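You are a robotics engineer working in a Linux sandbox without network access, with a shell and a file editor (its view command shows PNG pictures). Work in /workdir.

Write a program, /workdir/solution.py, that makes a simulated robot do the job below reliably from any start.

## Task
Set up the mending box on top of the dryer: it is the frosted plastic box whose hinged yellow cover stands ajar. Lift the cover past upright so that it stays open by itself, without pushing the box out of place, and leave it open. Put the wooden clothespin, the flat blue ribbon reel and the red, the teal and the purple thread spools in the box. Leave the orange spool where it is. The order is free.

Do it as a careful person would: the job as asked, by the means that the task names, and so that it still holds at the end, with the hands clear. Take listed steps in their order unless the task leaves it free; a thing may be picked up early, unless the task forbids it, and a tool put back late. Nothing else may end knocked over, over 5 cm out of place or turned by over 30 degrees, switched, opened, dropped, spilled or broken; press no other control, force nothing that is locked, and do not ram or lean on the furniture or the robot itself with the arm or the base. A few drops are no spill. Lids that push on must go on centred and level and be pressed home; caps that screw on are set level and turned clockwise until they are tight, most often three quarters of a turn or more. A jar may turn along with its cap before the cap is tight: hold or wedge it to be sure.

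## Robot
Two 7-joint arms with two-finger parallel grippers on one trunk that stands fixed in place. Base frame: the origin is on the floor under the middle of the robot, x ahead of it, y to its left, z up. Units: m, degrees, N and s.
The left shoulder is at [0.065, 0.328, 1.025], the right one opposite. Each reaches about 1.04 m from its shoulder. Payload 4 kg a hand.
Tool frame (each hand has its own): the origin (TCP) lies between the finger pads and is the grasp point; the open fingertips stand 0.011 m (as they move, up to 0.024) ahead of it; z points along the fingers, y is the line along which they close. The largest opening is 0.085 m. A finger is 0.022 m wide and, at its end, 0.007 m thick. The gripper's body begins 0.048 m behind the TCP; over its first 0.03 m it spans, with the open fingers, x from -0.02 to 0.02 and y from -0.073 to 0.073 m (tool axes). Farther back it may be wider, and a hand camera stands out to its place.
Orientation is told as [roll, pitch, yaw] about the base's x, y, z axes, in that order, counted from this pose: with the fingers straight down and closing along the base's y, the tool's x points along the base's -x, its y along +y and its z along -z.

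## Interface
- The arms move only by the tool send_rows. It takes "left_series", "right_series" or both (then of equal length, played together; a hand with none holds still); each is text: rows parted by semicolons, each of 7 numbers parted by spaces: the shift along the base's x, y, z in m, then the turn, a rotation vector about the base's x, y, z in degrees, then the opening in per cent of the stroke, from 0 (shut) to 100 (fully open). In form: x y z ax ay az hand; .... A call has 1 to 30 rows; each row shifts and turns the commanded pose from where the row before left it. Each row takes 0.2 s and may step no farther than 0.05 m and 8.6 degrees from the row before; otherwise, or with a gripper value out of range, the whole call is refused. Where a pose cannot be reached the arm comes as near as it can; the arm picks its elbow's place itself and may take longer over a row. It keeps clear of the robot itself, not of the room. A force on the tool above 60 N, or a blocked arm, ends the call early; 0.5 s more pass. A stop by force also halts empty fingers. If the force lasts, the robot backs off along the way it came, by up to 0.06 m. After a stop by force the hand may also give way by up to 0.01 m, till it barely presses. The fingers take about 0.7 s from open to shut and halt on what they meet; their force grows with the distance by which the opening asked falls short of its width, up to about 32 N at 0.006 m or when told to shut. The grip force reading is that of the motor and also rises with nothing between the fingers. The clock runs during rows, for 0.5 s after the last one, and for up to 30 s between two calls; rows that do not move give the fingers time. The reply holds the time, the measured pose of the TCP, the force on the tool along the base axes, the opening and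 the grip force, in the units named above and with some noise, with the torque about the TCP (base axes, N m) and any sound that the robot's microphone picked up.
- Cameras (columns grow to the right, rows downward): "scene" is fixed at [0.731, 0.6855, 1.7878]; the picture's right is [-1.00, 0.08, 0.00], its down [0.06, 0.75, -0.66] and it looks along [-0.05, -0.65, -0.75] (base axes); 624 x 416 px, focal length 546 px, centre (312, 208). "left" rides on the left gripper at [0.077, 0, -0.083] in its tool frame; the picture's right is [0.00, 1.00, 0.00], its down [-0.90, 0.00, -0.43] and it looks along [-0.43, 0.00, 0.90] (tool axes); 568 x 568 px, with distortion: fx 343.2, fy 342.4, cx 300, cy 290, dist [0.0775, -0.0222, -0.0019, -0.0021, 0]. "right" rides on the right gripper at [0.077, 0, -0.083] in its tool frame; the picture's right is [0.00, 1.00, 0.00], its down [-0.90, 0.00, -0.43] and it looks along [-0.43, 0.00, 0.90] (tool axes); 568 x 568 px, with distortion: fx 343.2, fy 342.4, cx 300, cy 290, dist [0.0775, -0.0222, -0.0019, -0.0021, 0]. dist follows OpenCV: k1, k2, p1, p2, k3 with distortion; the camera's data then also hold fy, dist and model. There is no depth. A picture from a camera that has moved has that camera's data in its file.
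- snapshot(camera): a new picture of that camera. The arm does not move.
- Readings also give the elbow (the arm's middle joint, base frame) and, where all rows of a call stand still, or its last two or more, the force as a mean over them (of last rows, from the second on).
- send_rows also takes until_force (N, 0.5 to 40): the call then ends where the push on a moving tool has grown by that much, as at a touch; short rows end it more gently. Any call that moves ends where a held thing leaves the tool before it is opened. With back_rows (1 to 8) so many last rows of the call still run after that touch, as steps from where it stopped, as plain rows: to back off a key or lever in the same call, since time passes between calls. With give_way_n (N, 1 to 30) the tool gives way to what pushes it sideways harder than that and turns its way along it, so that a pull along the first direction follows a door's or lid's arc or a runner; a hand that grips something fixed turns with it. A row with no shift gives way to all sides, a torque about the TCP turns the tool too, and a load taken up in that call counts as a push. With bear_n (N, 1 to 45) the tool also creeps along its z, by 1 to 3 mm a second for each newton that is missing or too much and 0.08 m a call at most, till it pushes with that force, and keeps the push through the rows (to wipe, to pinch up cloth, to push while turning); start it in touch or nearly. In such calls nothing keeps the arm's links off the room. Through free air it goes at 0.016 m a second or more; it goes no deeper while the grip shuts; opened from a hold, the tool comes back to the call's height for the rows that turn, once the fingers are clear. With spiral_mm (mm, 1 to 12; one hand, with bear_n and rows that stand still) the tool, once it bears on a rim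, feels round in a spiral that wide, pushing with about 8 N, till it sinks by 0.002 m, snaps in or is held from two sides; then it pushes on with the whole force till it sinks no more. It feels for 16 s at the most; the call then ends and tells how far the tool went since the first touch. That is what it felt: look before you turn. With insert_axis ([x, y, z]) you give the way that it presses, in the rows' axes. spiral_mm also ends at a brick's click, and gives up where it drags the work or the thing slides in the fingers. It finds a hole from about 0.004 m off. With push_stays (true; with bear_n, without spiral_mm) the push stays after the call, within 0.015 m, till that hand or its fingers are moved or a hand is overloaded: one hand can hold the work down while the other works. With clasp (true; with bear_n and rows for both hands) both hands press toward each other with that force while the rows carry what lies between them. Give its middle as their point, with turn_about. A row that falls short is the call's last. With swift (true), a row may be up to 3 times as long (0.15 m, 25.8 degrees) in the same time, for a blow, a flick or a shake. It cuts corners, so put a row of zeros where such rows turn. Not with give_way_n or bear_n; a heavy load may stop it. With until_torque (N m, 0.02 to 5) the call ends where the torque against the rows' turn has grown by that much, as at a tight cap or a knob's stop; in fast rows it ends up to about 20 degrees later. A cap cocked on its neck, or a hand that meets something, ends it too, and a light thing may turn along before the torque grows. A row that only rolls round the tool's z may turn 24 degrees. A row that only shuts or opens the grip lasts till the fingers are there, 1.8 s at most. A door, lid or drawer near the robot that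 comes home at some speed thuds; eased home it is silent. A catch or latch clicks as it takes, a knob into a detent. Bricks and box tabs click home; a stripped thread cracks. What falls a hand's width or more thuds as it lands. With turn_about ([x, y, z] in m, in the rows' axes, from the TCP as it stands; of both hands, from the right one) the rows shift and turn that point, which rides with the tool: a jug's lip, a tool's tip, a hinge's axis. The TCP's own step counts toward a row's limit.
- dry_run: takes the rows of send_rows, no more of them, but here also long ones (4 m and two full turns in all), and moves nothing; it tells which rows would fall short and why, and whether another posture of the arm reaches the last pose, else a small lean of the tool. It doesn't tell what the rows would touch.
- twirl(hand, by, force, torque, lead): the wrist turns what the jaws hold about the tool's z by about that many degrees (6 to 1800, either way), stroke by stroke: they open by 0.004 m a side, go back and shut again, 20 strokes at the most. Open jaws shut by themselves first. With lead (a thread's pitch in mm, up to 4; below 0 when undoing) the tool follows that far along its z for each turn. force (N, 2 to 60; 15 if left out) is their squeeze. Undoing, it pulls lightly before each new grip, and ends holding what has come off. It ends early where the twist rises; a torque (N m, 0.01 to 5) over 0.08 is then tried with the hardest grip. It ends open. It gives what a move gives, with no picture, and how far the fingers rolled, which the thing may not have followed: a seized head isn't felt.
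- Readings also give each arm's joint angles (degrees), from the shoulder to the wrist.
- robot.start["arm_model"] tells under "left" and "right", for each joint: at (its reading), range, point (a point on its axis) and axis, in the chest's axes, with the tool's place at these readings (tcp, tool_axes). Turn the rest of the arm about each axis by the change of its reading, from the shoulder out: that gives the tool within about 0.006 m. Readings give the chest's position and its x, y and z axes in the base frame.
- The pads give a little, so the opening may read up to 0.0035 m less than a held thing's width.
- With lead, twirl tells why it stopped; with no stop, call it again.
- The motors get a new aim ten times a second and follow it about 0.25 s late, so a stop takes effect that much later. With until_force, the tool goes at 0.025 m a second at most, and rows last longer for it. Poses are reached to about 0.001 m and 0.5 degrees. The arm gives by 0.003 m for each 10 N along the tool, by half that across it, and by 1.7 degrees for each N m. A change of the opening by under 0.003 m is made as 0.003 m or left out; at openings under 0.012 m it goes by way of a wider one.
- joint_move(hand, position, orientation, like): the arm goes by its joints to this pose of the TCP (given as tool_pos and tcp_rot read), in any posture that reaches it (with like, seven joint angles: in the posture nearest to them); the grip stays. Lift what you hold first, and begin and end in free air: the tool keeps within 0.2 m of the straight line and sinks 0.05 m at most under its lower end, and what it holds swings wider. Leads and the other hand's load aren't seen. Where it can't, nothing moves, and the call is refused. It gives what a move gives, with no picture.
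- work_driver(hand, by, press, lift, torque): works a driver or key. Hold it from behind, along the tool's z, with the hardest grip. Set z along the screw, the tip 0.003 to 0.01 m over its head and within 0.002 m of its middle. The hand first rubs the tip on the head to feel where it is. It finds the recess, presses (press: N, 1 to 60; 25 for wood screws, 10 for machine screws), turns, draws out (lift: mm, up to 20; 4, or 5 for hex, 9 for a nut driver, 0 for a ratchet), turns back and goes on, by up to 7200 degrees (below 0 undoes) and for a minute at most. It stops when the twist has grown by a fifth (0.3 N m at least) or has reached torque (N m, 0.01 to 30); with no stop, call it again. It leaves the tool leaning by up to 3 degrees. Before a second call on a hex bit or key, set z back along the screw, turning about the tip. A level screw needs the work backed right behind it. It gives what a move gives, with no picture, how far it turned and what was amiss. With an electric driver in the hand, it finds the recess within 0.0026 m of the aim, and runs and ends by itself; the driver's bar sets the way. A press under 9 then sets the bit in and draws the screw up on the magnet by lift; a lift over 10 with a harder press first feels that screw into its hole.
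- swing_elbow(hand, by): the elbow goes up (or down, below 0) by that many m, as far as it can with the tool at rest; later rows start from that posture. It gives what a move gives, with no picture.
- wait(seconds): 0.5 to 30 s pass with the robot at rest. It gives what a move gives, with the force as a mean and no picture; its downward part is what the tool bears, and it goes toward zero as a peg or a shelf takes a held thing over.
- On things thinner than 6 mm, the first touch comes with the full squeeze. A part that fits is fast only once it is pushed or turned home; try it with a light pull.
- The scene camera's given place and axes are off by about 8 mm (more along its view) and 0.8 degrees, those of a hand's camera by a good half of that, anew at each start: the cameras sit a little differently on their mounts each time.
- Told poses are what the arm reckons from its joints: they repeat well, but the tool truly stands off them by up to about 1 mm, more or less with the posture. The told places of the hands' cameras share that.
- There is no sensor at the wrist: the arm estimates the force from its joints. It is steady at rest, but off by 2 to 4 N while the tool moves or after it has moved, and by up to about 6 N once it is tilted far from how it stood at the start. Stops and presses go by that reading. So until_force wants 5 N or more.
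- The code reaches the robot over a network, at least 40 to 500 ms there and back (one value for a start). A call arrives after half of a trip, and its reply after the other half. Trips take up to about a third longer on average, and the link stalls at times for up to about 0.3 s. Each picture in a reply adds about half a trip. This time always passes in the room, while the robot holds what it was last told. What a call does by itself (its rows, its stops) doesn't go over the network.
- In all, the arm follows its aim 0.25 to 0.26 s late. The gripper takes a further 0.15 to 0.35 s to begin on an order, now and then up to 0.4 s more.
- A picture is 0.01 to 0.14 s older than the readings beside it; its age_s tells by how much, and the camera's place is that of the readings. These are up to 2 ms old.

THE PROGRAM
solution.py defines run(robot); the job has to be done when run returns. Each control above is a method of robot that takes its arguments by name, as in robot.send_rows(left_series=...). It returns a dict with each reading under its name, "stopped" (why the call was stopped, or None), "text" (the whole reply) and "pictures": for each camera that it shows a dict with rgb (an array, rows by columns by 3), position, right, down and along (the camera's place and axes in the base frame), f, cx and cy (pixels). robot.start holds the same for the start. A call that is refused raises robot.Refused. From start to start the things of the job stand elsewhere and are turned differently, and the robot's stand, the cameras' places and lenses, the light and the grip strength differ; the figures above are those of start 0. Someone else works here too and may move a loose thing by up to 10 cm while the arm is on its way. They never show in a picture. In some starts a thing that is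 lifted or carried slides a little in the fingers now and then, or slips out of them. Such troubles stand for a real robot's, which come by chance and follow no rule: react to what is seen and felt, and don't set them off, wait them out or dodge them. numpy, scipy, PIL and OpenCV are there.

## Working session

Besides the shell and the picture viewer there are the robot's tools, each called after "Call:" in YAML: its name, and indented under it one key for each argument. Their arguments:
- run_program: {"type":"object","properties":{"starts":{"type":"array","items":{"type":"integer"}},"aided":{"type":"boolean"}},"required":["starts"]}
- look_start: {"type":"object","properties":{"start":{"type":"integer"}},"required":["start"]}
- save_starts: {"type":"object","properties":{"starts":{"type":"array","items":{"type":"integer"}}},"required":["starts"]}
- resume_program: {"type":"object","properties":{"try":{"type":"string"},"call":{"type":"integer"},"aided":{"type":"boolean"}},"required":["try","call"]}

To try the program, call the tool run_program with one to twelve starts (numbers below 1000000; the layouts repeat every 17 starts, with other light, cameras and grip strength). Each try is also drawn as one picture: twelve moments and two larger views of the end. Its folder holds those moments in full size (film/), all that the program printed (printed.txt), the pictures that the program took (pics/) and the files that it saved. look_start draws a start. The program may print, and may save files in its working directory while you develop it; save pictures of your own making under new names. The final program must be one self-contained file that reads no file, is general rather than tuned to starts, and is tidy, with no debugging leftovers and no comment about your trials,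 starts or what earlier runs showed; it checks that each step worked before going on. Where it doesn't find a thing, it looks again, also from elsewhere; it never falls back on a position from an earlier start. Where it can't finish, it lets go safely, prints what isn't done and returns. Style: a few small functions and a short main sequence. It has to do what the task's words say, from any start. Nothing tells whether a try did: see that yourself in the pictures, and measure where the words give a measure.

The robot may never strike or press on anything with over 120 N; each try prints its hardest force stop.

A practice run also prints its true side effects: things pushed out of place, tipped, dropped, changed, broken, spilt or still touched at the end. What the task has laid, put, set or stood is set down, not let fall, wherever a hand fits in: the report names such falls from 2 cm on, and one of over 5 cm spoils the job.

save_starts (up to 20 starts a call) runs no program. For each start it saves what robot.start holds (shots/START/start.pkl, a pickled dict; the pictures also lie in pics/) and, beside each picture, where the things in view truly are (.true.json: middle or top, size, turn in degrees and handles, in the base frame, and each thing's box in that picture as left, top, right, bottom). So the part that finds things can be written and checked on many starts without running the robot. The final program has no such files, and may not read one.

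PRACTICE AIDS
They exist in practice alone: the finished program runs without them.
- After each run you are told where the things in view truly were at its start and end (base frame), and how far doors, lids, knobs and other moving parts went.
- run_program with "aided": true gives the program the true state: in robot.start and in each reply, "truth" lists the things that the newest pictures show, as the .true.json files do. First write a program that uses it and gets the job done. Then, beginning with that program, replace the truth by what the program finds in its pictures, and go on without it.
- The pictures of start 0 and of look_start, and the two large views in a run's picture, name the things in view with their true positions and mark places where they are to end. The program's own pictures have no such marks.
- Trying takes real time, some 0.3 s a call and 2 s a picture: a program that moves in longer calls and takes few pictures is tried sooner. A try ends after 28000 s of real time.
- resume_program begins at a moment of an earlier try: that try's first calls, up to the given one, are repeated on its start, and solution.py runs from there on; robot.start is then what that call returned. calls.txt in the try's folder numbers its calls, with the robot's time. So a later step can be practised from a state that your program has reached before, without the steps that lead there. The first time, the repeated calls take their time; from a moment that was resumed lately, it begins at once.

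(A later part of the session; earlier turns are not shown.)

```bash
cd /workdir/dev; cat p4_plan.py; cat dbg.py
```

```text
# ---------------------------------------------------------------- planning

def tool_rotation(azimuth, tilt, lean=0.0):
    """Fingers tilted from straight down towards the azimuth, camera on top, leaning sideways."""
    return turn('ZXY', azimuth, lean, -np.asarray(tilt)) * [1, -1, -1]


def apply(rotations, vectors):
    return (rotations @ vectors[..., None])[..., 0]


def wrist_reach(shoulder, positions, rotations):
    return norm(positions - TOOL_LENGTH * rotations[..., 2] - shoulder)


def within_reach(shoulder, positions, rotations):
    """The rotations, each leant just as far as the arm needs to reach its position."""
    way = positions - shoulder
    far = norm(way)
    allowed = np.arccos(np.clip((far ** 2 + TOOL_LENGTH ** 2 - REACH ** 2) / (2 * far * TOOL_LENGTH), -1, 1))
    axis = np.cross(rotations[..., 2], way)
    excess = np.maximum(np.arctan2(norm(axis), (rotations[..., 2] * way).sum(-1)) - allowed, 0)
    return Rotation.from_rotvec(axis * (excess / (norm(axis) + 1e-9))[..., None]).as_matrix() @ rotations


@lru_cache(None)
def hand_balls(opening):
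    fingers, body = hand_solids(opening)[:12], hand_solids(opening)[12:]
    balls = [solid.balls(0.0025, 0.006) for solid in fingers[0::6]]
    balls += [solid.balls(0.006, 0.009) for k, solid in enumerate(fingers) if k % 6]
    balls += [solid.balls(0.047 if solid.radius else 0.007, 0.018) for solid in body]
    return np.vstack(balls)


def clearance(balls, positions, rotations, solids):
    """For each tool pose, the least distance (up to 0.03) from balls on the tool to the solids."""
    points = (balls[:, :3] @ rotations.swapaxes(-1, -2) + positions[:, None]).reshape(-1, 3)
    radii, squares = np.tile(balls[:, 3], len(positions)), (points * points) @ np.ones(3)
    gaps = np.full(len(points), 0.03)
    for solid in solids:
        bound = norm(solid.half) + 0.03 + radii
        near = np.flatnonzero(squares - points @ (2 * solid.centre) < bound * bound - solid.centre @ solid.centre)
        gaps[near] = np.minimum(gaps[near], solid.distance(points[near]) - radii[near])
    return gaps.reshape(len(positions), -1).min(1)


def lowest(balls, rotations):
    """How far the balls reach down from the grasp point."""
    return (balls[:, 3] - rotations[:, 2] @ balls[:, :3].T).max(1)


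def short_of(value, wanted, unit):
    return (np.maximum(wanted - value, 0) / unit) ** 2


def crowding(gap):
    """Cost of a clearance: slight above 6 mm, 1 at about 2.5 mm."""
    return short_of(gap, 0.02, 0.04) + short_of(gap, 0.006, 0.004)


def strain(shoulder, positions, rotations):
    reach = wrist_reach(shoulder, positions, rotations)
    return np.maximum(reach - REACH, 0) / 0.0005 + short_of(reach, 0.36, 0.02)


def way_out(shoulder, positions, rotations, slant, rise):
    """Poses of a retreat that first slants back against the fingers' way and ends higher by `rise`."""
    back = -rotations[..., 2] * [1, 1, 0]
    direction = UP * np.cos(np.radians(slant))[:, None] + back * (np.sin(np.radians(slant)) / norm(back))[:, None]
    places = [positions + direction * share * rise for share in (0, 0.15, 0.35, 0.6, 0.85)]
    places.append(places[-1] * [1, 1, 0] + (positions + rise * UP) * UP)
    return [(place, within_reach(shoulder, place, rotations)) for place in places]


def overhead(shoulder, position, rotation):
    """Poses straight above a pose: the hand comes and goes through them."""
    places = [position + rise * UP for rise in (0.035, 0.07, 0.105)]
    return [(place, within_reach(shoulder, place, rotation)) for place in places]


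def forearm_clearance(shoulder, positions, rotations, solids):
    wrists = positions - TOOL_LENGTH * rotations[..., 2]
    points = wrists + np.linspace(0.06, 0.3, 5)[:, None, None] * (shoulder - wrists)
    return np.min([solid.distance(points) for solid in solids], axis=(0, 1)) - 0.045


def way_clearance(balls, way, solids):
    positions, rotations = (np.concatenate(column) for column in zip(*way))
    return clearance(balls, positions, rotations, solids).reshape(len(way), -1).min(0)


class Plan:
    """The cheapest of a family of ways for an arm, or the cheapest near the values of an earlier plan.

    Its `way` leads from the goal out to free air.
    """

    def __init__(self, evaluate, bounds, near=None):
        def cost(x):
            return evaluate(*x)[0] + (0 if near is None else 4 * norm((x.T - near) / (high - low)) ** 2)

        low, high = np.array(bounds, float).T
        if near is None:
            crowd = RANDOM.uniform(low, high, (600, len(low)))
            crowd = crowd[np.argsort(cost(crowd.T))[:60]]
        else:
            crowd = np.vstack([near, near + RANDOM.normal(0, 0.04, (39, len(low))) * (high - low)])
        self.values = differential_evolution(cost, bounds, init=crowd, maxiter=50, atol=0.005, rng=RANDOM,
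                                             mutation=(0.4, 0.9), recombination=0.9, strategy='randtobest1bin',
                                             polish=False, vectorized=True, updating='deferred').x
        costs, gaps, way = evaluate(*self.values[:, None])
        self.cost, self.gap = costs[0], gaps[0]
        self.way = [(positions[0], rotations[0]) for positions, rotations in way]


def plan_grasp(shoulder, thing, solids, opening, wanted_tilt=None, near=None):
    """A grasp across the thing's axis; with a wanted tilt, one that suits setting it into the box."""
    axis, tip = thing.rotation[:, 2], finger_tip(thing.width)
    axis = axis * (1 if thing.lying else np.sign(axis[2]))
    end = thing.hull.half[2] - 0.002
    span = (-0.7 * end, 0.7 * end) if thing.lying else (0, end)
    spread, closed = hand_balls(opening), hand_balls(thing.width)
    pads = closed[closed[:, 2] > tip - 0.006]

    def evaluate(azimuth, tilt, lean, slant, along, pad_x, pad_z):
        rotations = tool_rotation(azimuth, tilt, lean)
        contact = thing.position + along[:, None] * axis + (0 if thing.round else 0.004) * UP
        positions = contact - apply(rotations, np.c_[pad_x, 0 * pad_x, tip - pad_z])
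        way = way_out(shoulder, positions, rotations, slant, 0.085)
        gap = np.min([way_clearance(spread, way, solids), clearance(pads, positions, rotations, solids),
                      way_clearance(spread, overhead(shoulder, *way[-1]), solids) - 0.006,
                      forearm_clearance(shoulder, positions, rotations, solids)], axis=0)
        own_gap = way_clearance(spread, way[:3], [thing.hull])
        height = positions[:, 2] - lowest(np.vstack([spread, pads]), rotations) - TOP
        skew = np.degrees(np.arcsin(abs(rotations[:, :, 1] @ axis)))
        cost = (crowding(gap) + 0.5 * short_of(own_gap, 0.007, 0.005) + short_of(own_gap, 0.002, 0.002)
                + short_of(height, 0.0035, 0.001) + strain(shoulder, positions, rotations)
                + short_of(np.minimum(0.011 - abs(pad_x), pad_z), 0.008, 0.005)
                + (skew / 35) ** 2 + (lean / 45) ** 2 + short_of(tilt, 25, 20) + (tilt / 200) ** 2
                + ((azimuth - ahead) / 200) ** 2 + ((slant - tilt / 2) / 200) ** 2
                + 0.3 * ((along - (0 if thing.lying else end)) / 0.025) ** 2 + 0.1 * (pad_z / 0.02) ** 2)
        if wanted_tilt is not None:
            cost += ((tilt - wanted_tilt) / (25 if thing.lying else 12)) ** 2
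        return cost, gap, way

    ahead = bearing(thing.position - shoulder)
    return Plan(evaluate, [(ahead - 85, ahead + 85), (10, 86), (-75, 75), (0, 85), span,
                           (-0.009, 0.009), (0.002, 0.016)], near)


def in_fingers(thing, position, rotation):
    """The thing in the tool frame, once the closing pads have centred it and squared it up."""
    axis = rotation.T @ thing.rotation[:, 2] * [1, 0, 1]
    axis /= norm(axis)
    return Thing(thing.name, rotation.T @ (thing.position - position) * [1, 0, 1],
                 turn('Y', np.degrees(np.arctan2(axis[0], axis[2]))), thing.lying)


def release_opening(opening):
    return round(min(opening + 0.009, STROKE), 3)


def plan_setting(shoulder, held, opening, solids, frame, area, level_at, preference, near=None):
    """A way to set a held thing down within an area of a frame, on the surface given by level_at."""
    hand = np.vstack([hand_balls(release_opening(opening)), hand_balls(round(opening, 3))[:112]])
    load = held.hull.balls(0.004, 0.008)
    origin, axes = frame

    def evaluate(x, y, azimuth, tilt, lean, slant, fall):
        rotations = tool_rotation(azimuth, tilt, lean)
        spots = origin + np.c_[x, y, 0 * x] @ axes.T
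        positions = spots - apply(rotations, held.position)
        level = level_at(spots)
        positions[:, 2] = level + fall + lowest(load, rotations)
        way = way_out(shoulder, positions, rotations, slant, 0.115)
        raised = [(positions + 0.007 * UP, rotations)] + way[1:]
        gap = np.min([way_clearance(hand, way + overhead(shoulder, *way[-1])[:2], solids),
                      way_clearance(load, raised, solids),
                      forearm_clearance(shoulder, positions, rotations, solids)], axis=0)
        height = positions[:, 2] - lowest(hand, rotations) - level
        axis = rotations @ held.rotation[:, 2]
        slope = np.degrees(np.arcsin(np.clip(abs(axis[:, 2]), 0, 1)))
        askew = slope if held.lying else 90 - slope
        cost = (crowding(gap + 0.001) + short_of(height, 0.003, 0.001) + strain(shoulder, positions, rotations)
                + fall / 0.03 + (fall / 0.02) ** 2 + (askew / (40 if held.lying else 16)) ** 2 + (lean / 60) ** 2
                + ((azimuth - ahead) / 200) ** 2 + (slant / 200) ** 2 + preference(spots, axis))
        return cost, gap, way

    ahead = bearing(origin - shoulder)
    return Plan(evaluate, [*area, (ahead - 60, ahead + 60), (10, 86), (-60, 60), (0, 50), (0, 0.04)], near)


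def plan_view(shoulder, balls, solids, point, swing, tilt, lean, distance):
    """A free pose near the wanted one from which the hand's camera looks at a point."""
    def evaluate(azimuth, tilts, leans, distances):
        rotations = tool_rotation(azimuth, tilts, leans)
        positions = point - apply(rotations, CAMERA_PLACE + distances[:, None] * CAMERA_AIM)
        gap = way_clearance(balls, [(positions, rotations)] + overhead(shoulder, positions, rotations)[1:], solids)
        cost = (short_of(gap, 0.03, 0.003) + strain(shoulder, positions, rotations)
                + ((azimuth - ahead - swing) / 20) ** 2 + ((tilts - tilt) / 20) ** 2 + ((leans - lean) / 20) ** 2
                + ((distances - distance) / 0.06) ** 2)
        return cost, gap, [(positions, rotations)]

    ahead = bearing(point - shoulder)
    return Plan(evaluate, [(ahead - 70, ahead + 70), (20, 88), (-45, 45), (0.15, 0.7)])


def plan_route(shoulder, balls, solids, bounds, start, goal):
    """Poses from start to goal that pass over the solids as low as they can, if need be in a bow."""
    rotations = Rotation.from_matrix([start[1], goal[1]])
    count = 2 + int(norm(goal[0] - start[0]) / 0.03 + (rotations[1] * rotations[0].inv()).magnitude() / 0.3)
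    shares, lifts = np.linspace(0, 1, count)[:, None], np.arange(0, 0.26, 0.015)
    rotations = Slerp([0, 1], rotations)(shares[:, 0]).as_matrix()
    inward = (shoulder - (start[0] + goal[0]) / 2) * [1, 1, 0]
    routes = []
    for bow in (0, 0.07, 0.14):
        line = start[0] + shares * (goal[0] - start[0]) + bow * np.sin(np.pi * shares) * inward / norm(inward)
        needed = np.zeros(count)
        for lift in lifts:
            places = line + lift * UP
            blocked = clearance(balls, places, within_reach(shoulder, places, rotations), solids) < 0.018
            needed[blocked] = lift + lifts[1]
        places = line + maximum_filter1d(needed, 3)[:, None] * UP
        leant = within_reach(shoulder, places, rotations)
        cost = (needed.max() + bow / 3 + short_of(clearance(balls, places, leant, bounds).min(), 0.025, 0.02)
                + strain(shoulder, places, leant).max() / 50)
        routes.append((cost, list(zip(places, leant)) + [goal]))
    return min(routes, key=lambda route: route[0])[1]


# ======== DEBUG (dev only)
import pickle, time, traceback
_log = open('log.txt', 'w'); _S = {'truth': None, 'n': 0, 't': 0, 'looks': []}
np.set_printoptions(precision=1, suppress=True, linewidth=200)
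def log(*a):
    print('%3d %5.1f' % (_S['n'], _S['t']), *a, file=_log, flush=True)
def print(*a, _p=print, **k):
    _p(*a, **k)
    if 'file' not in k: log('PRINT', *a)
class _Robot:
    def __init__(s, r): s.r = r; s.start = r.start; s.Refused = r.Refused
    def __getattr__(s, name):
        def call(**kw):
            _S['n'] += 1
            out = getattr(s.r, name)(**kw)
            _S['t'] = out.get('time_s', _S['t'])
            if name == 'snapshot': _S['truth'] = out.get('truth'); _S['data'] = {k: v for k, v in out['pictures'][kw['camera']].items()}
            if out.get('stopped'): log('STOP', name, out['stopped'])
            _S['reply'] = out
            return out
        return call
def _errors(work):
    if not _S['truth']: return ' '.join('%s(%.3f %.3f %.3f%s)' % (n[:3], *t.position, 'L' * t.lying) for n, t in work.things.items())
    out = []
    for t in _S['truth']:
        if t['name'] == 'freezer box': out.append('box%s' % (np.r_[(work.box.position[:2] - t['centre'][:2]) * 1000, (work.box.yaw - t['yaw']) % 180 - 90]))
        if t['name'] == 'freezer box lid': out.append('lid %.0f/%.0f' % (work.box.angle, t['now']))
    things = dict(work.things); things.update({t.name + '*': t for a in (work.left, work.right) for t in a.carried()})
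    for n, th in things.items():
        c = [np.array(t['centre']) + [0, 0, .0035 * ('pin' in n)] for t in _S['truth'] if t['name'].split()[-1] == th.name.split()[-1]]
        e = min((th.position - p for p in c), key=norm, default=None)
        if e is not None and not ('spool' in n and norm(e) > .05): out.append('%s%s%s(%.0f %.0f %.0f)' % (n[:3], '*' * n.endswith('*'), 'L' * (th.lying and th.round), *e * 1000))
    return ' '.join(out) + ' unk:' + ','.join(n[:3] for n in EVERYTHING if n not in work.things)
def _wrap(owner, name, after=None, before=None):
    f = getattr(owner, name) if owner else globals()[name]
    def g(*a, **k):
        if before: before(*a, **k)
        r = f(*a, **k)
        if after: after(r, *a, **k)
        return r
    setattr(owner, name, g) if owner else globals().__setitem__(name, g)
def _state(r, work, arm=None):
    _S['looks'].append(dict(n=_S['n'], camera=r.camera, data={k: v for k, v in _S['data'].items() if k != 'rgb'}, truth=_S['truth'], gains=work.gains, mounts=dict(work.mounts),
        box=work.box and work.box.values, things={n: (t.position, t.rotation, t.lying) for n, t in work.things.items()},
        arms={a.side: (a.position, a.rotation, a.opening, a.load and (a.load.name, a.load.position, a.load.rotation, a.load.lying)) for a in (work.left, work.right)}))
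_wrap(Workplace, 'picture', _state)
_wrap(Workplace, 'look', lambda r, w, arm=None: log('look', arm.side[0] if arm else 's', _errors(w)))
_wrap(None, 'survey', lambda r, w: log('survey', _errors(w), {k: v * 1000 for k, v in w.mounts.items()}))
_wrap(None, 'open_cover', lambda r, w: log('cover', _errors(w)))
_G = np.array([1, 1, 1, 1, 1000, 1000, 1000]); _P = np.array([1000, 1000, 1, 1, 1, 1, 1000])
_wrap(None, 'pick', before=lambda w, n, g: log('PICK', n, g.arm and g.arm.side, 'open', g.opening, 'want', g.tilt and round(g.tilt), 'cost %.2f' % g.cost, g.plan and ('gap %.1f' % (g.plan.gap * 1000), g.plan.values * _G)))
_wrap(None, 'set_down', before=lambda w, a, f, p: log('SET', a.load.name, f.__name__, 'cost %.2f gap %.1f' % (p.cost, p.gap * 1000), p.values * _P))
def _arrived(r, a, poses, *x, **k):
    e = (a.position - poses[-1][0]) * 1000; d = np.degrees(Rotation.from_matrix(a.rotation @ poses[-1][1].T).magnitude())
    if k or norm(e) > 2.5 or d > 1.2: log('  at', a.side[0], e, '%.1fdeg' % d, 'F', np.array(_S['reply'][a.side + '_wrist_force']), 'q', np.round(_S['reply'][a.side + '_joint angles']).astype(int))
_wrap(Arm, 'follow', _arrived)
_wrap(Arm, 'unwind', before=lambda a: log('  unwind', a.side[0], a.joints.astype(int)))
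_wrap(Arm, 'reaches', lambda r, a, p: r or log('  short', a.side[0], a.joints.astype(int), _S['reply']['text'][:150]))
_wrap(Arm, 'set_opening', lambda r, a, o: o == 0 and log('  shut', round(a.opening * 1000, 1)))
_run = run
def run(robot):
    t = time.time()
    try: _run(_Robot(robot))
    except Exception: log(traceback.format_exc()); print(traceback.format_exc()[-400:])
    log('real %.0f cpu %.0f' % (time.time() - t, time.process_time())); pickle.dump(_S['looks'], open('looks.pkl', 'wb'))
```

```bash
cd /workdir; grep -n -E "short|unwind" runs/014_start1007/log.txt | cut -c1-600; sed -n 100,125p runs/014_start1007/calls.txt | cut -c1-260; ls runs/014_start1007 runs/014_start1007/film
```

```text
1:  1   1.2   unwind l [-120  -17  -84   64  -19  115 -152]
2:  3  11.1   unwind r [-120  -18  -83   64  -20  116 -151]
3: 18  44.6   unwind r [  6 -13   9  88   0  75   4]
54:110 295.1   short l [  -3   29  -49   77 -134  -48  141] left hand would fall short: row 8, 9 (row 8: joint 7 at its end (1 is at the shoulder); short by 0.004 m and 0.0 degrees; another posture of the arm r
55:111 312.7   unwind l [ -94   28 -133   86 -142  -86  149]
58:113 312.7   short l [ -94   28 -133   86 -142  -86  149] left hand would fall short: row 20, 21, 22 (row 20: joint 7 at its end (1 is at the shoulder); short by 0.003 m and 0.0 degrees; another posture of th
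61:115 335.2   unwind l [ -73   38 -138   87 -126 -101  133]
65:118 335.2   short l [ -73   38 -138   87 -126 -101  133] left hand would fall short: row 21, 22 (row 21: joint 7 at its end (1 is at the shoulder); short by 0.015 m and 1.0 degrees; another posture of the ar
68:120 356.7   unwind l [ -73   38 -138   86 -126 -101  133]
76:130 380.0   unwind l [ -74   39 -138   87 -126 -100  133]
86:149 444.3   unwind l [  1 -13   7  87  -1  76   5]
100:170 496.8   unwind l [  1 -13   6  88   0  75   4]
100 279.3 s send_rows
101 280.7 s send_rows
102 280.8 s snapshot
103 282.6 s dry_run
104 286.9 s send_rows
105 287.0 s snapshot
106 291.7 s send_rows
107 293.0 s send_rows
108 295.1 s send_rows
109 295.2 s snapshot
110 308.5 s dry_run
111 312.7 s send_rows
112 325.1 s dry_run
113 330.3 s send_rows
114 335.2 s send_rows
115 335.3 s snapshot
116 346.7 s dry_run
117 351.9 s send_rows
118 356.7 s send_rows
119 359.1 s dry_run
120 363.3 s send_rows
121 363.3 s snapshot
122 369.3 s send_rows
123 370.4 s send_rows
124 372.6 s send_rows
125 374.0 s send_rows
runs/014_start1007:
calls.txt
film
film.png
log.txt
looks.pkl
pics
printed.txt
solution.py

runs/014_start1007/film:
00_0s.png
01_26s.png
02_45s.png
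03_92s.png
04_125s.png
05_153s.png
06_195s.png
07_233s.png
08_309s.png
09_380s.png
10_445s.png
11_498s.png
```

```bash
cd /workdir; grep -n -E " short " runs/0*/log.txt | cut -c1-260; echo; grep -h -E "  at l|  at r" runs/01[1-4]*/log.txt | sed -E 's/.* at ([lr]).*q \[(.*)\]/\1 \2/' | awk '{ if ($7<15) print }' | head -40
```

```text
runs/012_start6/log.txt:58:125 360.9   short l [ 43  58  36   7 -37  74   5] left hand would fall short: row 8, 9, 10, 11, 12, 13, 14, 15, 16, 17, 18, 19, 20, 21, 22, 23 (row 8: joint 4 at its end (1 is at the shoulder); short 
runs/012_start6/log.txt:62:130 381.8   short l [ 47  72  -1   2  78  57 -79] left hand would fall short: row 3, 4, 5, 6, 7, 8, 9, 10, 11, 12, 13, 14, 15, 16, 17, 18 (row 3: joint 4 at its end (1 is at the shoulder); short by 0.
runs/012_start6/log.txt:66:135 399.2   short l [ 47  72   5   3  71  57 -79] left hand would fall short: row 3, 4, 5, 6, 7, 8, 9, 10, 11, 12, 13, 14, 15, 16, 17, 18 (row 3: joint 4 at its end (1 is at the shoulder); short by 0.
runs/012_start6/log.txt:70:140 417.0   short l [ 47  72  -4   1  80  58 -78] left hand would fall short: row 3, 4, 5, 6, 7, 8, 9, 10, 11, 12, 13, 14, 15, 16, 17, 18 (row 3: joint 4 at its end (1 is at the shoulder); short by 0.
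runs/012_start6/log.txt:74:145 434.7   short l [ 47  71   0   4  77  57 -80] left hand would fall short: row 3, 4, 5, 6, 7, 8, 9, 10, 11, 12, 13, 14, 15, 16, 17, 18 (row 3: joint 4 at its end (1 is at the shoulder); short by 0.
runs/012_start6/log.txt:78:150 452.0   short l [ 47  72  -5   3  82  57 -80] left hand would fall short: row 3, 4, 5, 6, 7, 8, 9, 10, 11, 12, 13, 14, 15, 16, 17, 18 (row 3: joint 4 at its end (1 is at the shoulder); short by 0.
runs/012_start6/log.txt:82:155 469.3   short l [ 47  71  -2   4  79  57 -80] left hand would fall short: row 3, 4, 5, 6, 7, 8, 9, 10, 11, 12, 13, 14, 15, 16, 17, 18 (row 3: joint 4 at its end (1 is at the shoulder); short by 0.
runs/012_start6/log.txt:86:160 486.9   short l [ 47  71  -2   4  80  57 -80] left hand would fall short: row 3, 4, 5, 6, 7, 8, 9, 10, 11, 12, 13, 14, 15, 16, 17, 18 (row 3: joint 4 at its end (1 is at the shoulder); short by 0.
runs/012_start6/log.txt:90:165 504.5   short l [ 47  72  -3   3  80  57 -80] left hand would fall short: row 3, 4, 5, 6, 7, 8, 9, 10, 11, 12, 13, 14, 15, 16, 17, 18 (row 3: joint 4 at its end (1 is at the shoulder); short by 0.
runs/012_start6/log.txt:94:170 521.8   short l [ 47  72  -3   2  79  58 -78] left hand would fall short: row 3, 4, 5, 6, 7, 8, 9, 10, 11, 12, 13, 14, 15, 16, 17, 18 (row 3: joint 4 at its end (1 is at the shoulder); short by 0.
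runs/012_start6/log.txt:98:175 539.4   short l [ 47  72  -3   3  79  57 -79] left hand would fall short: row 3, 4, 5, 6, 7, 8, 9, 10, 11, 12, 13, 14, 15, 16, 17, 18 (row 3: joint 4 at its end (1 is at the shoulder); short by 0.
runs/012_start6/log.txt:102:180 557.1   short l [ 47  71  -3   4  80  57 -80] left hand would fall short: row 3, 4, 5, 6, 7, 8, 9, 10, 11, 12, 13, 14, 15, 16, 17, 18 (row 3: joint 4 at its end (1 is at the shoulder); short by 0.
runs/012_start6/log.txt:106:185 575.8   short l [ 47  72  -3   2  80  58 -79] left hand would fall short: row 3, 4, 5, 6, 7, 8, 9, 10, 11, 12, 13, 14, 15, 16, 17, 18 (row 3: joint 4 at its end (1 is at the shoulder); short by 0.
runs/012_start6/log.txt:110:190 593.3   short l [ 47  72  -3   3  80  58 -79] left hand would fall short: row 3, 4, 5, 6, 7, 8, 9, 10, 11, 12, 13, 14, 15, 16, 17, 18 (row 3: joint 4 at its end (1 is at the shoulder); short by 0.
runs/012_start6/log.txt:114:195 610.8   short l [ 47  72  -2   1  78  57 -78] left hand would fall short: row 3, 4, 5, 6, 7, 8, 9, 10, 11, 12, 13, 14, 15, 16, 17, 18 (row 3: joint 4 at its end (1 is at the shoulder); short by 0.
runs/012_start6/log.txt:121:206 642.1   short l [ -2 -13   4  87  -2  75   6] left hand would fall short: row 15, 16, 17, 18, 19, 20, 21, 22, 23, 24, 25, 26, 27, 28, 29, 30 (row 15: joint 4 at its end (1 is at the shoulder); sho
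runs/012_start6/log.txt:124:209 652.8   short l [ 47  71  -2   2  79  57 -78] left hand would fall short: row 4, 5, 6, 7, 8, 9, 10, 11, 12, 13, 14, 15, 16, 17, 18, 19 (row 4: joint 4 at its end (1 is at the shoulder); short by 0
runs/012_start6/log.txt:128:214 670.9   short l [ 47  71  -3   4  80  57 -80] left hand would fall short: row 3, 4, 5, 6, 7, 8, 9, 10, 11, 12, 13, 14, 15, 16, 17, 18 (row 3: joint 4 at its end (1 is at the shoulder); short by 0.
runs/012_start6/log.txt:132:219 688.8   short l [ 47  72  -3   2  79  57 -79] left hand would fall short: row 3, 4, 5, 6, 7, 8, 9, 10, 11, 12, 13, 14, 15, 16, 17, 18 (row 3: joint 4 at its end (1 is at the shoulder); short by 0.
runs/012_start6/log.txt:136:224 706.4   short l [ 47  72  -3   2  80  57 -79] left hand would fall short: row 3, 4, 5, 6, 7, 8, 9, 10, 11, 12, 13, 14, 15, 16, 17, 18 (row 3: joint 4 at its end (1 is at the shoulder); short by 0.
runs/012_start6/log.txt:141:229 723.8   short l [ 47  72   0   2  77  57 -78] left hand would fall short: row 3, 4, 5, 6, 7, 8, 9, 10, 11, 12, 13, 14, 15, 16, 17, 18 (row 3: joint 4 at its end (1 is at the shoulder); short by 0.
runs/012_start6/log.txt:145:234 742.1   short l [ 47  72  -4   2  81  57 -79] left hand would fall short: row 3, 4, 5, 6, 7, 8, 9, 10, 11, 12, 13, 14, 15, 16, 17, 18 (row 3: joint 4 at its end (1 is at the shoulder); short by 0.
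runs/012_start6/log.txt:149:239 759.0   short l [ 47  73  -5   1  81  57 -78] left hand would fall short: row 3, 4, 5, 6, 7, 8, 9, 10, 11, 12, 13, 14, 15, 16, 17, 18 (row 3: joint 4 at its end (1 is at the shoulder); short by 0.
runs/012_start6/log.txt:153:244 776.9   short l [ 47  72  -2   2  79  57 -79] left hand would fall short: row 3, 4, 5, 6, 7, 8, 9, 10, 11, 12, 13, 14, 15, 16, 17, 18 (row 3: joint 4 at its end (1 is at the shoulder); short by 0.
runs/012_start6/log.txt:157:249 794.6   short l [ 47  72  -6   1  82  58 -78] left hand would fall short: row 3, 4, 5, 6, 7, 8, 9, 10, 11, 12, 13, 14, 15, 16, 17, 18 (row 3: joint 4 at its end (1 is at the shoulder); short by 0.
runs/014_start1007/log.txt:54:110 295.1   short l [  -3   29  -49   77 -134  -48  141] left hand would fall short: row 8, 9 (row 8: joint 7 at its end (1 is at the shoulder); short by 0.004 m and 0.0 degrees; another posture of the arm r
runs/014_start1007/log.txt:58:113 312.7   short l [ -94   28 -133   86 -142  -86  149] left hand would fall short: row 20, 21, 22 (row 20: joint 7 at its end (1 is at the shoulder); short by 0.003 m and 0.0 degrees; another posture of th
runs/014_start1007/log.txt:65:118 335.2   short l [ -73   38 -138   87 -126 -101  133] left hand would fall short: row 21, 22 (row 21: joint 7 at its end (1 is at the shoulder); short by 0.015 m and 1.0 degrees; another posture of the ar

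r   75   49   48   81 -149  -43   89
r  67  37  42  92 -37  12  12
l -20  40 -40 104  -8 -24  33
r  42  35  19 100   2 -15 -14
l -10  58 -60 116 -10 -63  52
r   1  31 -19  95 -14   8  28
r   1  31 -19  95 -13   8  28
r  14  50 -57 122 -46 -93  43
l   4  29 -22 110 -33 -18  38
r  28  53 -32  88 -31 -50  45
l -118   49  -76  120  146    9  -93
l  78  43  70 124  31 -40 -60
r  16  30  -8  99 -32  -1  37
r  23  34  30  96  47   4 -68
r  32  21  11 117  26 -12 -27
r  23  48  12  68  10   6 -22
l -19  52 -51 115   0 -55  38
r 13 29 -6 93 -3 14  8
r  -8  25 -43 122 -21 -24  34
l  11  27  -8 109  10 -13  -4
r  75  36  57 114  39 -24 -63
l  25  37  24 100  10 -18 -24
l -27  36  49 117  64 -64 -50
l   -7   44   72   81  123  -65 -138
l   10   32   67   93  129  -65 -112
l  -4  46 -43 119 -14 -63  35
l    0   35  -43   84 -126  -39  133
l    0   60 -103   35  -91  -80  175
l    4   61 -105   31  -86  -79  175
l -10  49 -78  88 -95 -62 113
r  -5  26 -36 118 -21 -25  32
l  -8  32 -37 109 -40 -19  53
r  36  34   8 100  -2 -15  -3
r  33  56 -42  76 -75 -84  63
r -19  59 -69 117 -16 -58  61
l  73  36  59 124  24 -34 -48
```

```bash
cd /workdir/dev; cat p1_shapes.py
```

```text
"""Open the mending box on the dryer and put the sewing things into it."""
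from collections import namedtuple
from functools import lru_cache

import cv2
import numpy as np
from scipy.ndimage import map_coordinates, maximum_filter1d
from scipy.optimize import differential_evolution, least_squares
from scipy.spatial import ConvexHull
from scipy.spatial.transform import Rotation, Slerp

UP = np.array([0.0, 0.0, 1.0])
TOP = 0.98                  # height of the dryer's top
BOX_HALF = (0.06, 0.08, 0.045)
BOX_WALL, BOX_FLOOR = 0.003, 0.004
BOX_LEEWAY = 0.043          # how far the box may be drawn aside for a moment
HINGE = np.array([0.062, 0.0, 0.094])
OPEN_ANGLE, STAYS_OPEN = 119, 105
REEL_SEAT = 0.03            # how far from its middle the reel bears a thing
STROKE = 0.085
TOOL_LENGTH = 0.3095        # from the wrist to the grasp point
REACH = 0.734               # from the shoulder to the wrist
HAND_DOWN = np.diag([-1.0, 1.0, -1.0])
CAMERA_PLACE, CAMERA_AIM = np.array([0.077, 0.0, -0.083]), np.array([-0.43, 0.0, 0.903])
SPOOLS = ['red spool', 'teal spool', 'purple spool']
WANTED = ['ribbon reel', 'clothespin'] + SPOOLS
EVERYTHING = ['orange spool'] + SPOOLS + ['ribbon reel', 'clothespin']
LOOKOUTS = [(0.03, -0.18), (0, 0), (0, 0.18), (-0.14, 0), (0.18, 0), (0.2, -0.28), (-0.12, -0.28), (0.2, 0.2),
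            (-0.14, 0.2)]   # places to look at for a missing thing, relative to the box
RANDOM = np.random.default_rng(0)

Grasp = namedtuple('Grasp', 'cost plan arm opening tilt')


# ---------------------------------------------------------------- shapes

def turn(axes, *angles):
    """Rotation matrices for successive turns (degrees) about a body's own axes."""
    angles = np.stack(np.broadcast_arrays(*angles), -1)
    turns = Rotation.from_euler(axes, angles.reshape(-1, len(axes)), degrees=True)
    return turns.as_matrix().reshape(angles.shape[:-1] + (3, 3))


def norm(vectors):
    return np.sqrt((vectors * vectors).sum(-1))


def bearing(vector):
    return np.degrees(np.arctan2(vector[..., 1], vector[..., 0]))


class Solid:
    """A block whose edges along z are rounded, up to a cylinder; with a wall, it is hollow and open on top."""

    def __init__(self, centre, half, radius=0.0, colour=None, axes=np.eye(3), wall=0.0):
        self.centre, self.half, self.axes = np.array(centre, float), np.array(half, float), axes
        self.radius, self.colour, self.wall = radius, colour, wall

    def moved(self, position, rotation):
        return Solid(position + rotation @ self.centre, self.half, self.radius, self.colour,
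                     rotation @ self.axes, self.wall)

    def local(self, points):
        return (points - self.centre) @ self.axes

    def distance(self, points):
        """Signed distance of the points from the surface."""
        x, y, z = np.moveaxis(self.local(points), -1, 0)
        side = corner_distance(abs(x) - self.half[0] + self.radius,
                               abs(y) - self.half[1] + self.radius) - self.radius
        outer = corner_distance(side, abs(z) - self.half[2])
        return np.maximum(outer, np.minimum(-side, z + self.half[2]) - self.wall) if self.wall else outer

    def corners(self):
        """Points along the lower edge, followed by those along the upper edge."""
        return self.centre + edge_points(*self.half, self.radius) @ self.axes.T

    def balls(self, radius, spacing):
        """Balls (x, y, z, radius) that line the surface from within."""
        radius = min(radius, self.half.min())
        lines = [np.linspace(-h, h, int(np.ceil(2 * h / spacing - 0.01)) + 1) for h in self.half - radius]
        grid = np.stack(np.meshgrid(*lines), -1).reshape(-1, 3)
        grid = grid[(abs(grid) > self.half - radius - 1e-6).any(1)]
        if self.radius:
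            grid[:, :2] *= np.minimum(1, (self.radius - radius) / (norm(grid[:, :2]) + 1e-9))[:, None]
        return np.c_[self.centre + grid @ self.axes.T, np.full(len(grid), radius)]

    def may_hide(self, eye, other):
        """False where a plane has this solid behind it, and both the eye and the other solid in front."""
        front = np.vstack([eye, 0.3 * other.centre + 0.7 * other.corners()])
        normals = np.c_[self.axes, -self.axes, other.axes, -other.axes, (other.centre - self.centre) * [1, 1, 0]]
        return not ((front @ normals).min(0) > (self.corners() @ normals).max(0)).any()


def corner_distance(a, b):
    outside = np.sqrt(np.maximum(a, 0) ** 2 + np.maximum(b, 0) ** 2)
    return outside + np.minimum(np.maximum(a, b), 0)


@lru_cache(None)
def edge_points(x, y, z, radius):
    count = 24 if radius else 4
    angles = (np.arange(count) + 0.5) * 2 * np.pi / count
    ring = np.c_[np.cos(angles), np.sin(angles)]
    ring = np.sign(ring) * [x - radius, y - radius] + radius * ring
    return np.vstack([np.c_[ring, np.full(count, level)] for level in (-z, z)])


def disc(radius, half_height, level=0.0, colour=None):
    return Solid((0, 0, level), (radius, radius, half_height), radius, colour)


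def block(x, y, z, radius=0.0):
    spans = np.array([x, y, z])
    return Solid(spans.mean(1), (spans[:, 1] - spans[:, 0]) / 2, radius)


class Box:
    """The mending box: x runs from its front to its hinge, and the cover stands at `angle`."""

    def __init__(self, x, y, yaw, angle):
        self.values, self.yaw, self.angle = np.array([x, y, yaw, angle]), yaw, angle
        self.position, self.rotation = np.array([x, y, TOP]), turn('Z', yaw)
        self.hinge = self.position + self.rotation @ HINGE
        self.body = Solid(BOX_HALF[2] * UP, BOX_HALF, 0.012).moved(self.position, self.rotation)
        self.shell = Solid(BOX_HALF[2] * UP, BOX_HALF, 0.012, wall=BOX_WALL).moved(self.position, self.rotation)
        self.mouth = Solid(2 * BOX_HALF[2] * UP, (0.056, 0.076, 0.0), 0.01).moved(self.position, self.rotation)
        plate = block((-0.1226, -0.0014), (-0.0818, 0.0818), (-0.0026, 0.002))
        tab = block((-0.1372, -0.1226), (-0.018, 0.018), (-0.0016, 0.0))
        self.cover = [part.moved(self.hinge, turn('ZY', yaw, angle)) for part in (plate, tab)]
        self.solids = [self.body] + self.cover

    def shifted(self, shift):
        return Box(*self.values + [*shift[:2], 0, 0])

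    def holds(self, point):
        return bool((abs(self.body.local(point)) < self.body.half).all())


class Thing:
    """A loose thing with its axis along z: coloured parts for the cameras, one hull for the planner."""

    def __init__(self, name, position=np.zeros(3), rotation=np.eye(3), lying=False):
        self.name, self.position, self.rotation, self.lying = name, position, rotation, lying
        if name == 'clothespin':
            self.colour = 'wood'
            shape = Solid((0, 0, 0), (0.0065, 0.0045, 0.036), colour='wood')
            parts = [shape]
        elif name == 'ribbon reel':
            self.colour = 'blue'
            shape = disc(0.035, 0.01, colour='blue')
            parts = [shape]
        else:
            self.colour = name.split()[0]
            shape = disc(0.015, 0.022)
            parts = [disc(0.013, 0.019, 0, self.colour), disc(0.015, 0.0015, 0.0205, 'wood'),
                     disc(0.015, 0.0015, -0.0205, 'wood')]
        self.hull = shape.moved(position, rotation)
        self.parts = [part.moved(position, rotation) for part in parts]
        self.round, self.width = shape.radius > 0, 2 * shape.half[1]

    def moved(self, position, rotation):
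        return Thing(self.name, position + rotation @ self.position, rotation @ self.rotation, self.lying)


def finger_tip(opening):
    """How far the fingertips stand ahead of the grasp point."""
    return np.sqrt(0.0575 ** 2 - (opening / 2 - 0.0055) ** 2) - 0.033


def finger(opening, side):
    """The pad and the links of one finger in the tool frame."""
    y, tip = opening / 2, finger_tip(opening)
    swing = np.arcsin(0.037 / 0.0575) - np.arcsin((y - 0.0055) / 0.0575)
    root = np.array([0, 0.0306, -0.0835])
    crank = root + turn('X', np.degrees(swing)) @ [0, 0.0315, -0.0038]
    inner, outer = np.array([0, y + 0.0077, tip - 0.0445]), np.array([0, y + 0.0257, tip - 0.051])
    parts = [block((-0.011, 0.011), (y, y + 0.007), (tip - 0.0375, tip)),
             block((-0.008, 0.008), (y + 0.005, y + 0.012), (tip - 0.04, tip - 0.006))]
    for a, b, width in ((inner, outer, 0.0135), (outer, crank, 0.0135), (crank, root, 0.008),
                        (np.array([0, 0.0132, -0.0775]), inner, 0.0195)):
        axes = turn('X', np.degrees(np.arctan2(a[1] - b[1], b[2] - a[2])))
        parts.append(Solid((a + b) / 2, (width, 0.006, norm(b - a) / 2 + 0.005), axes=axes))
    return [part.moved(np.zeros(3), turn('Z', 90 - 90 * side)) for part in parts]


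def hand_solids(opening):
    body = [block((-0.02, 0.02), (-0.025, 0.025), (-0.104, -0.05)),
            block((-0.016, 0.016), (-0.042, 0.042), (-0.104, -0.075)),
            block((-0.056, 0.038), (-0.018, 0.018), (-0.122, -0.083)),
            block((0.04, 0.101), (-0.013, 0.013), (-0.12, -0.083)),
            block((0.04, 0.08), (-0.048, 0.048), (-0.175, -0.137)),
            disc(0.039, 0.024, -0.126), disc(0.047, 0.105, -0.255)]
    return finger(opening, 1) + finger(opening, -1) + body
```

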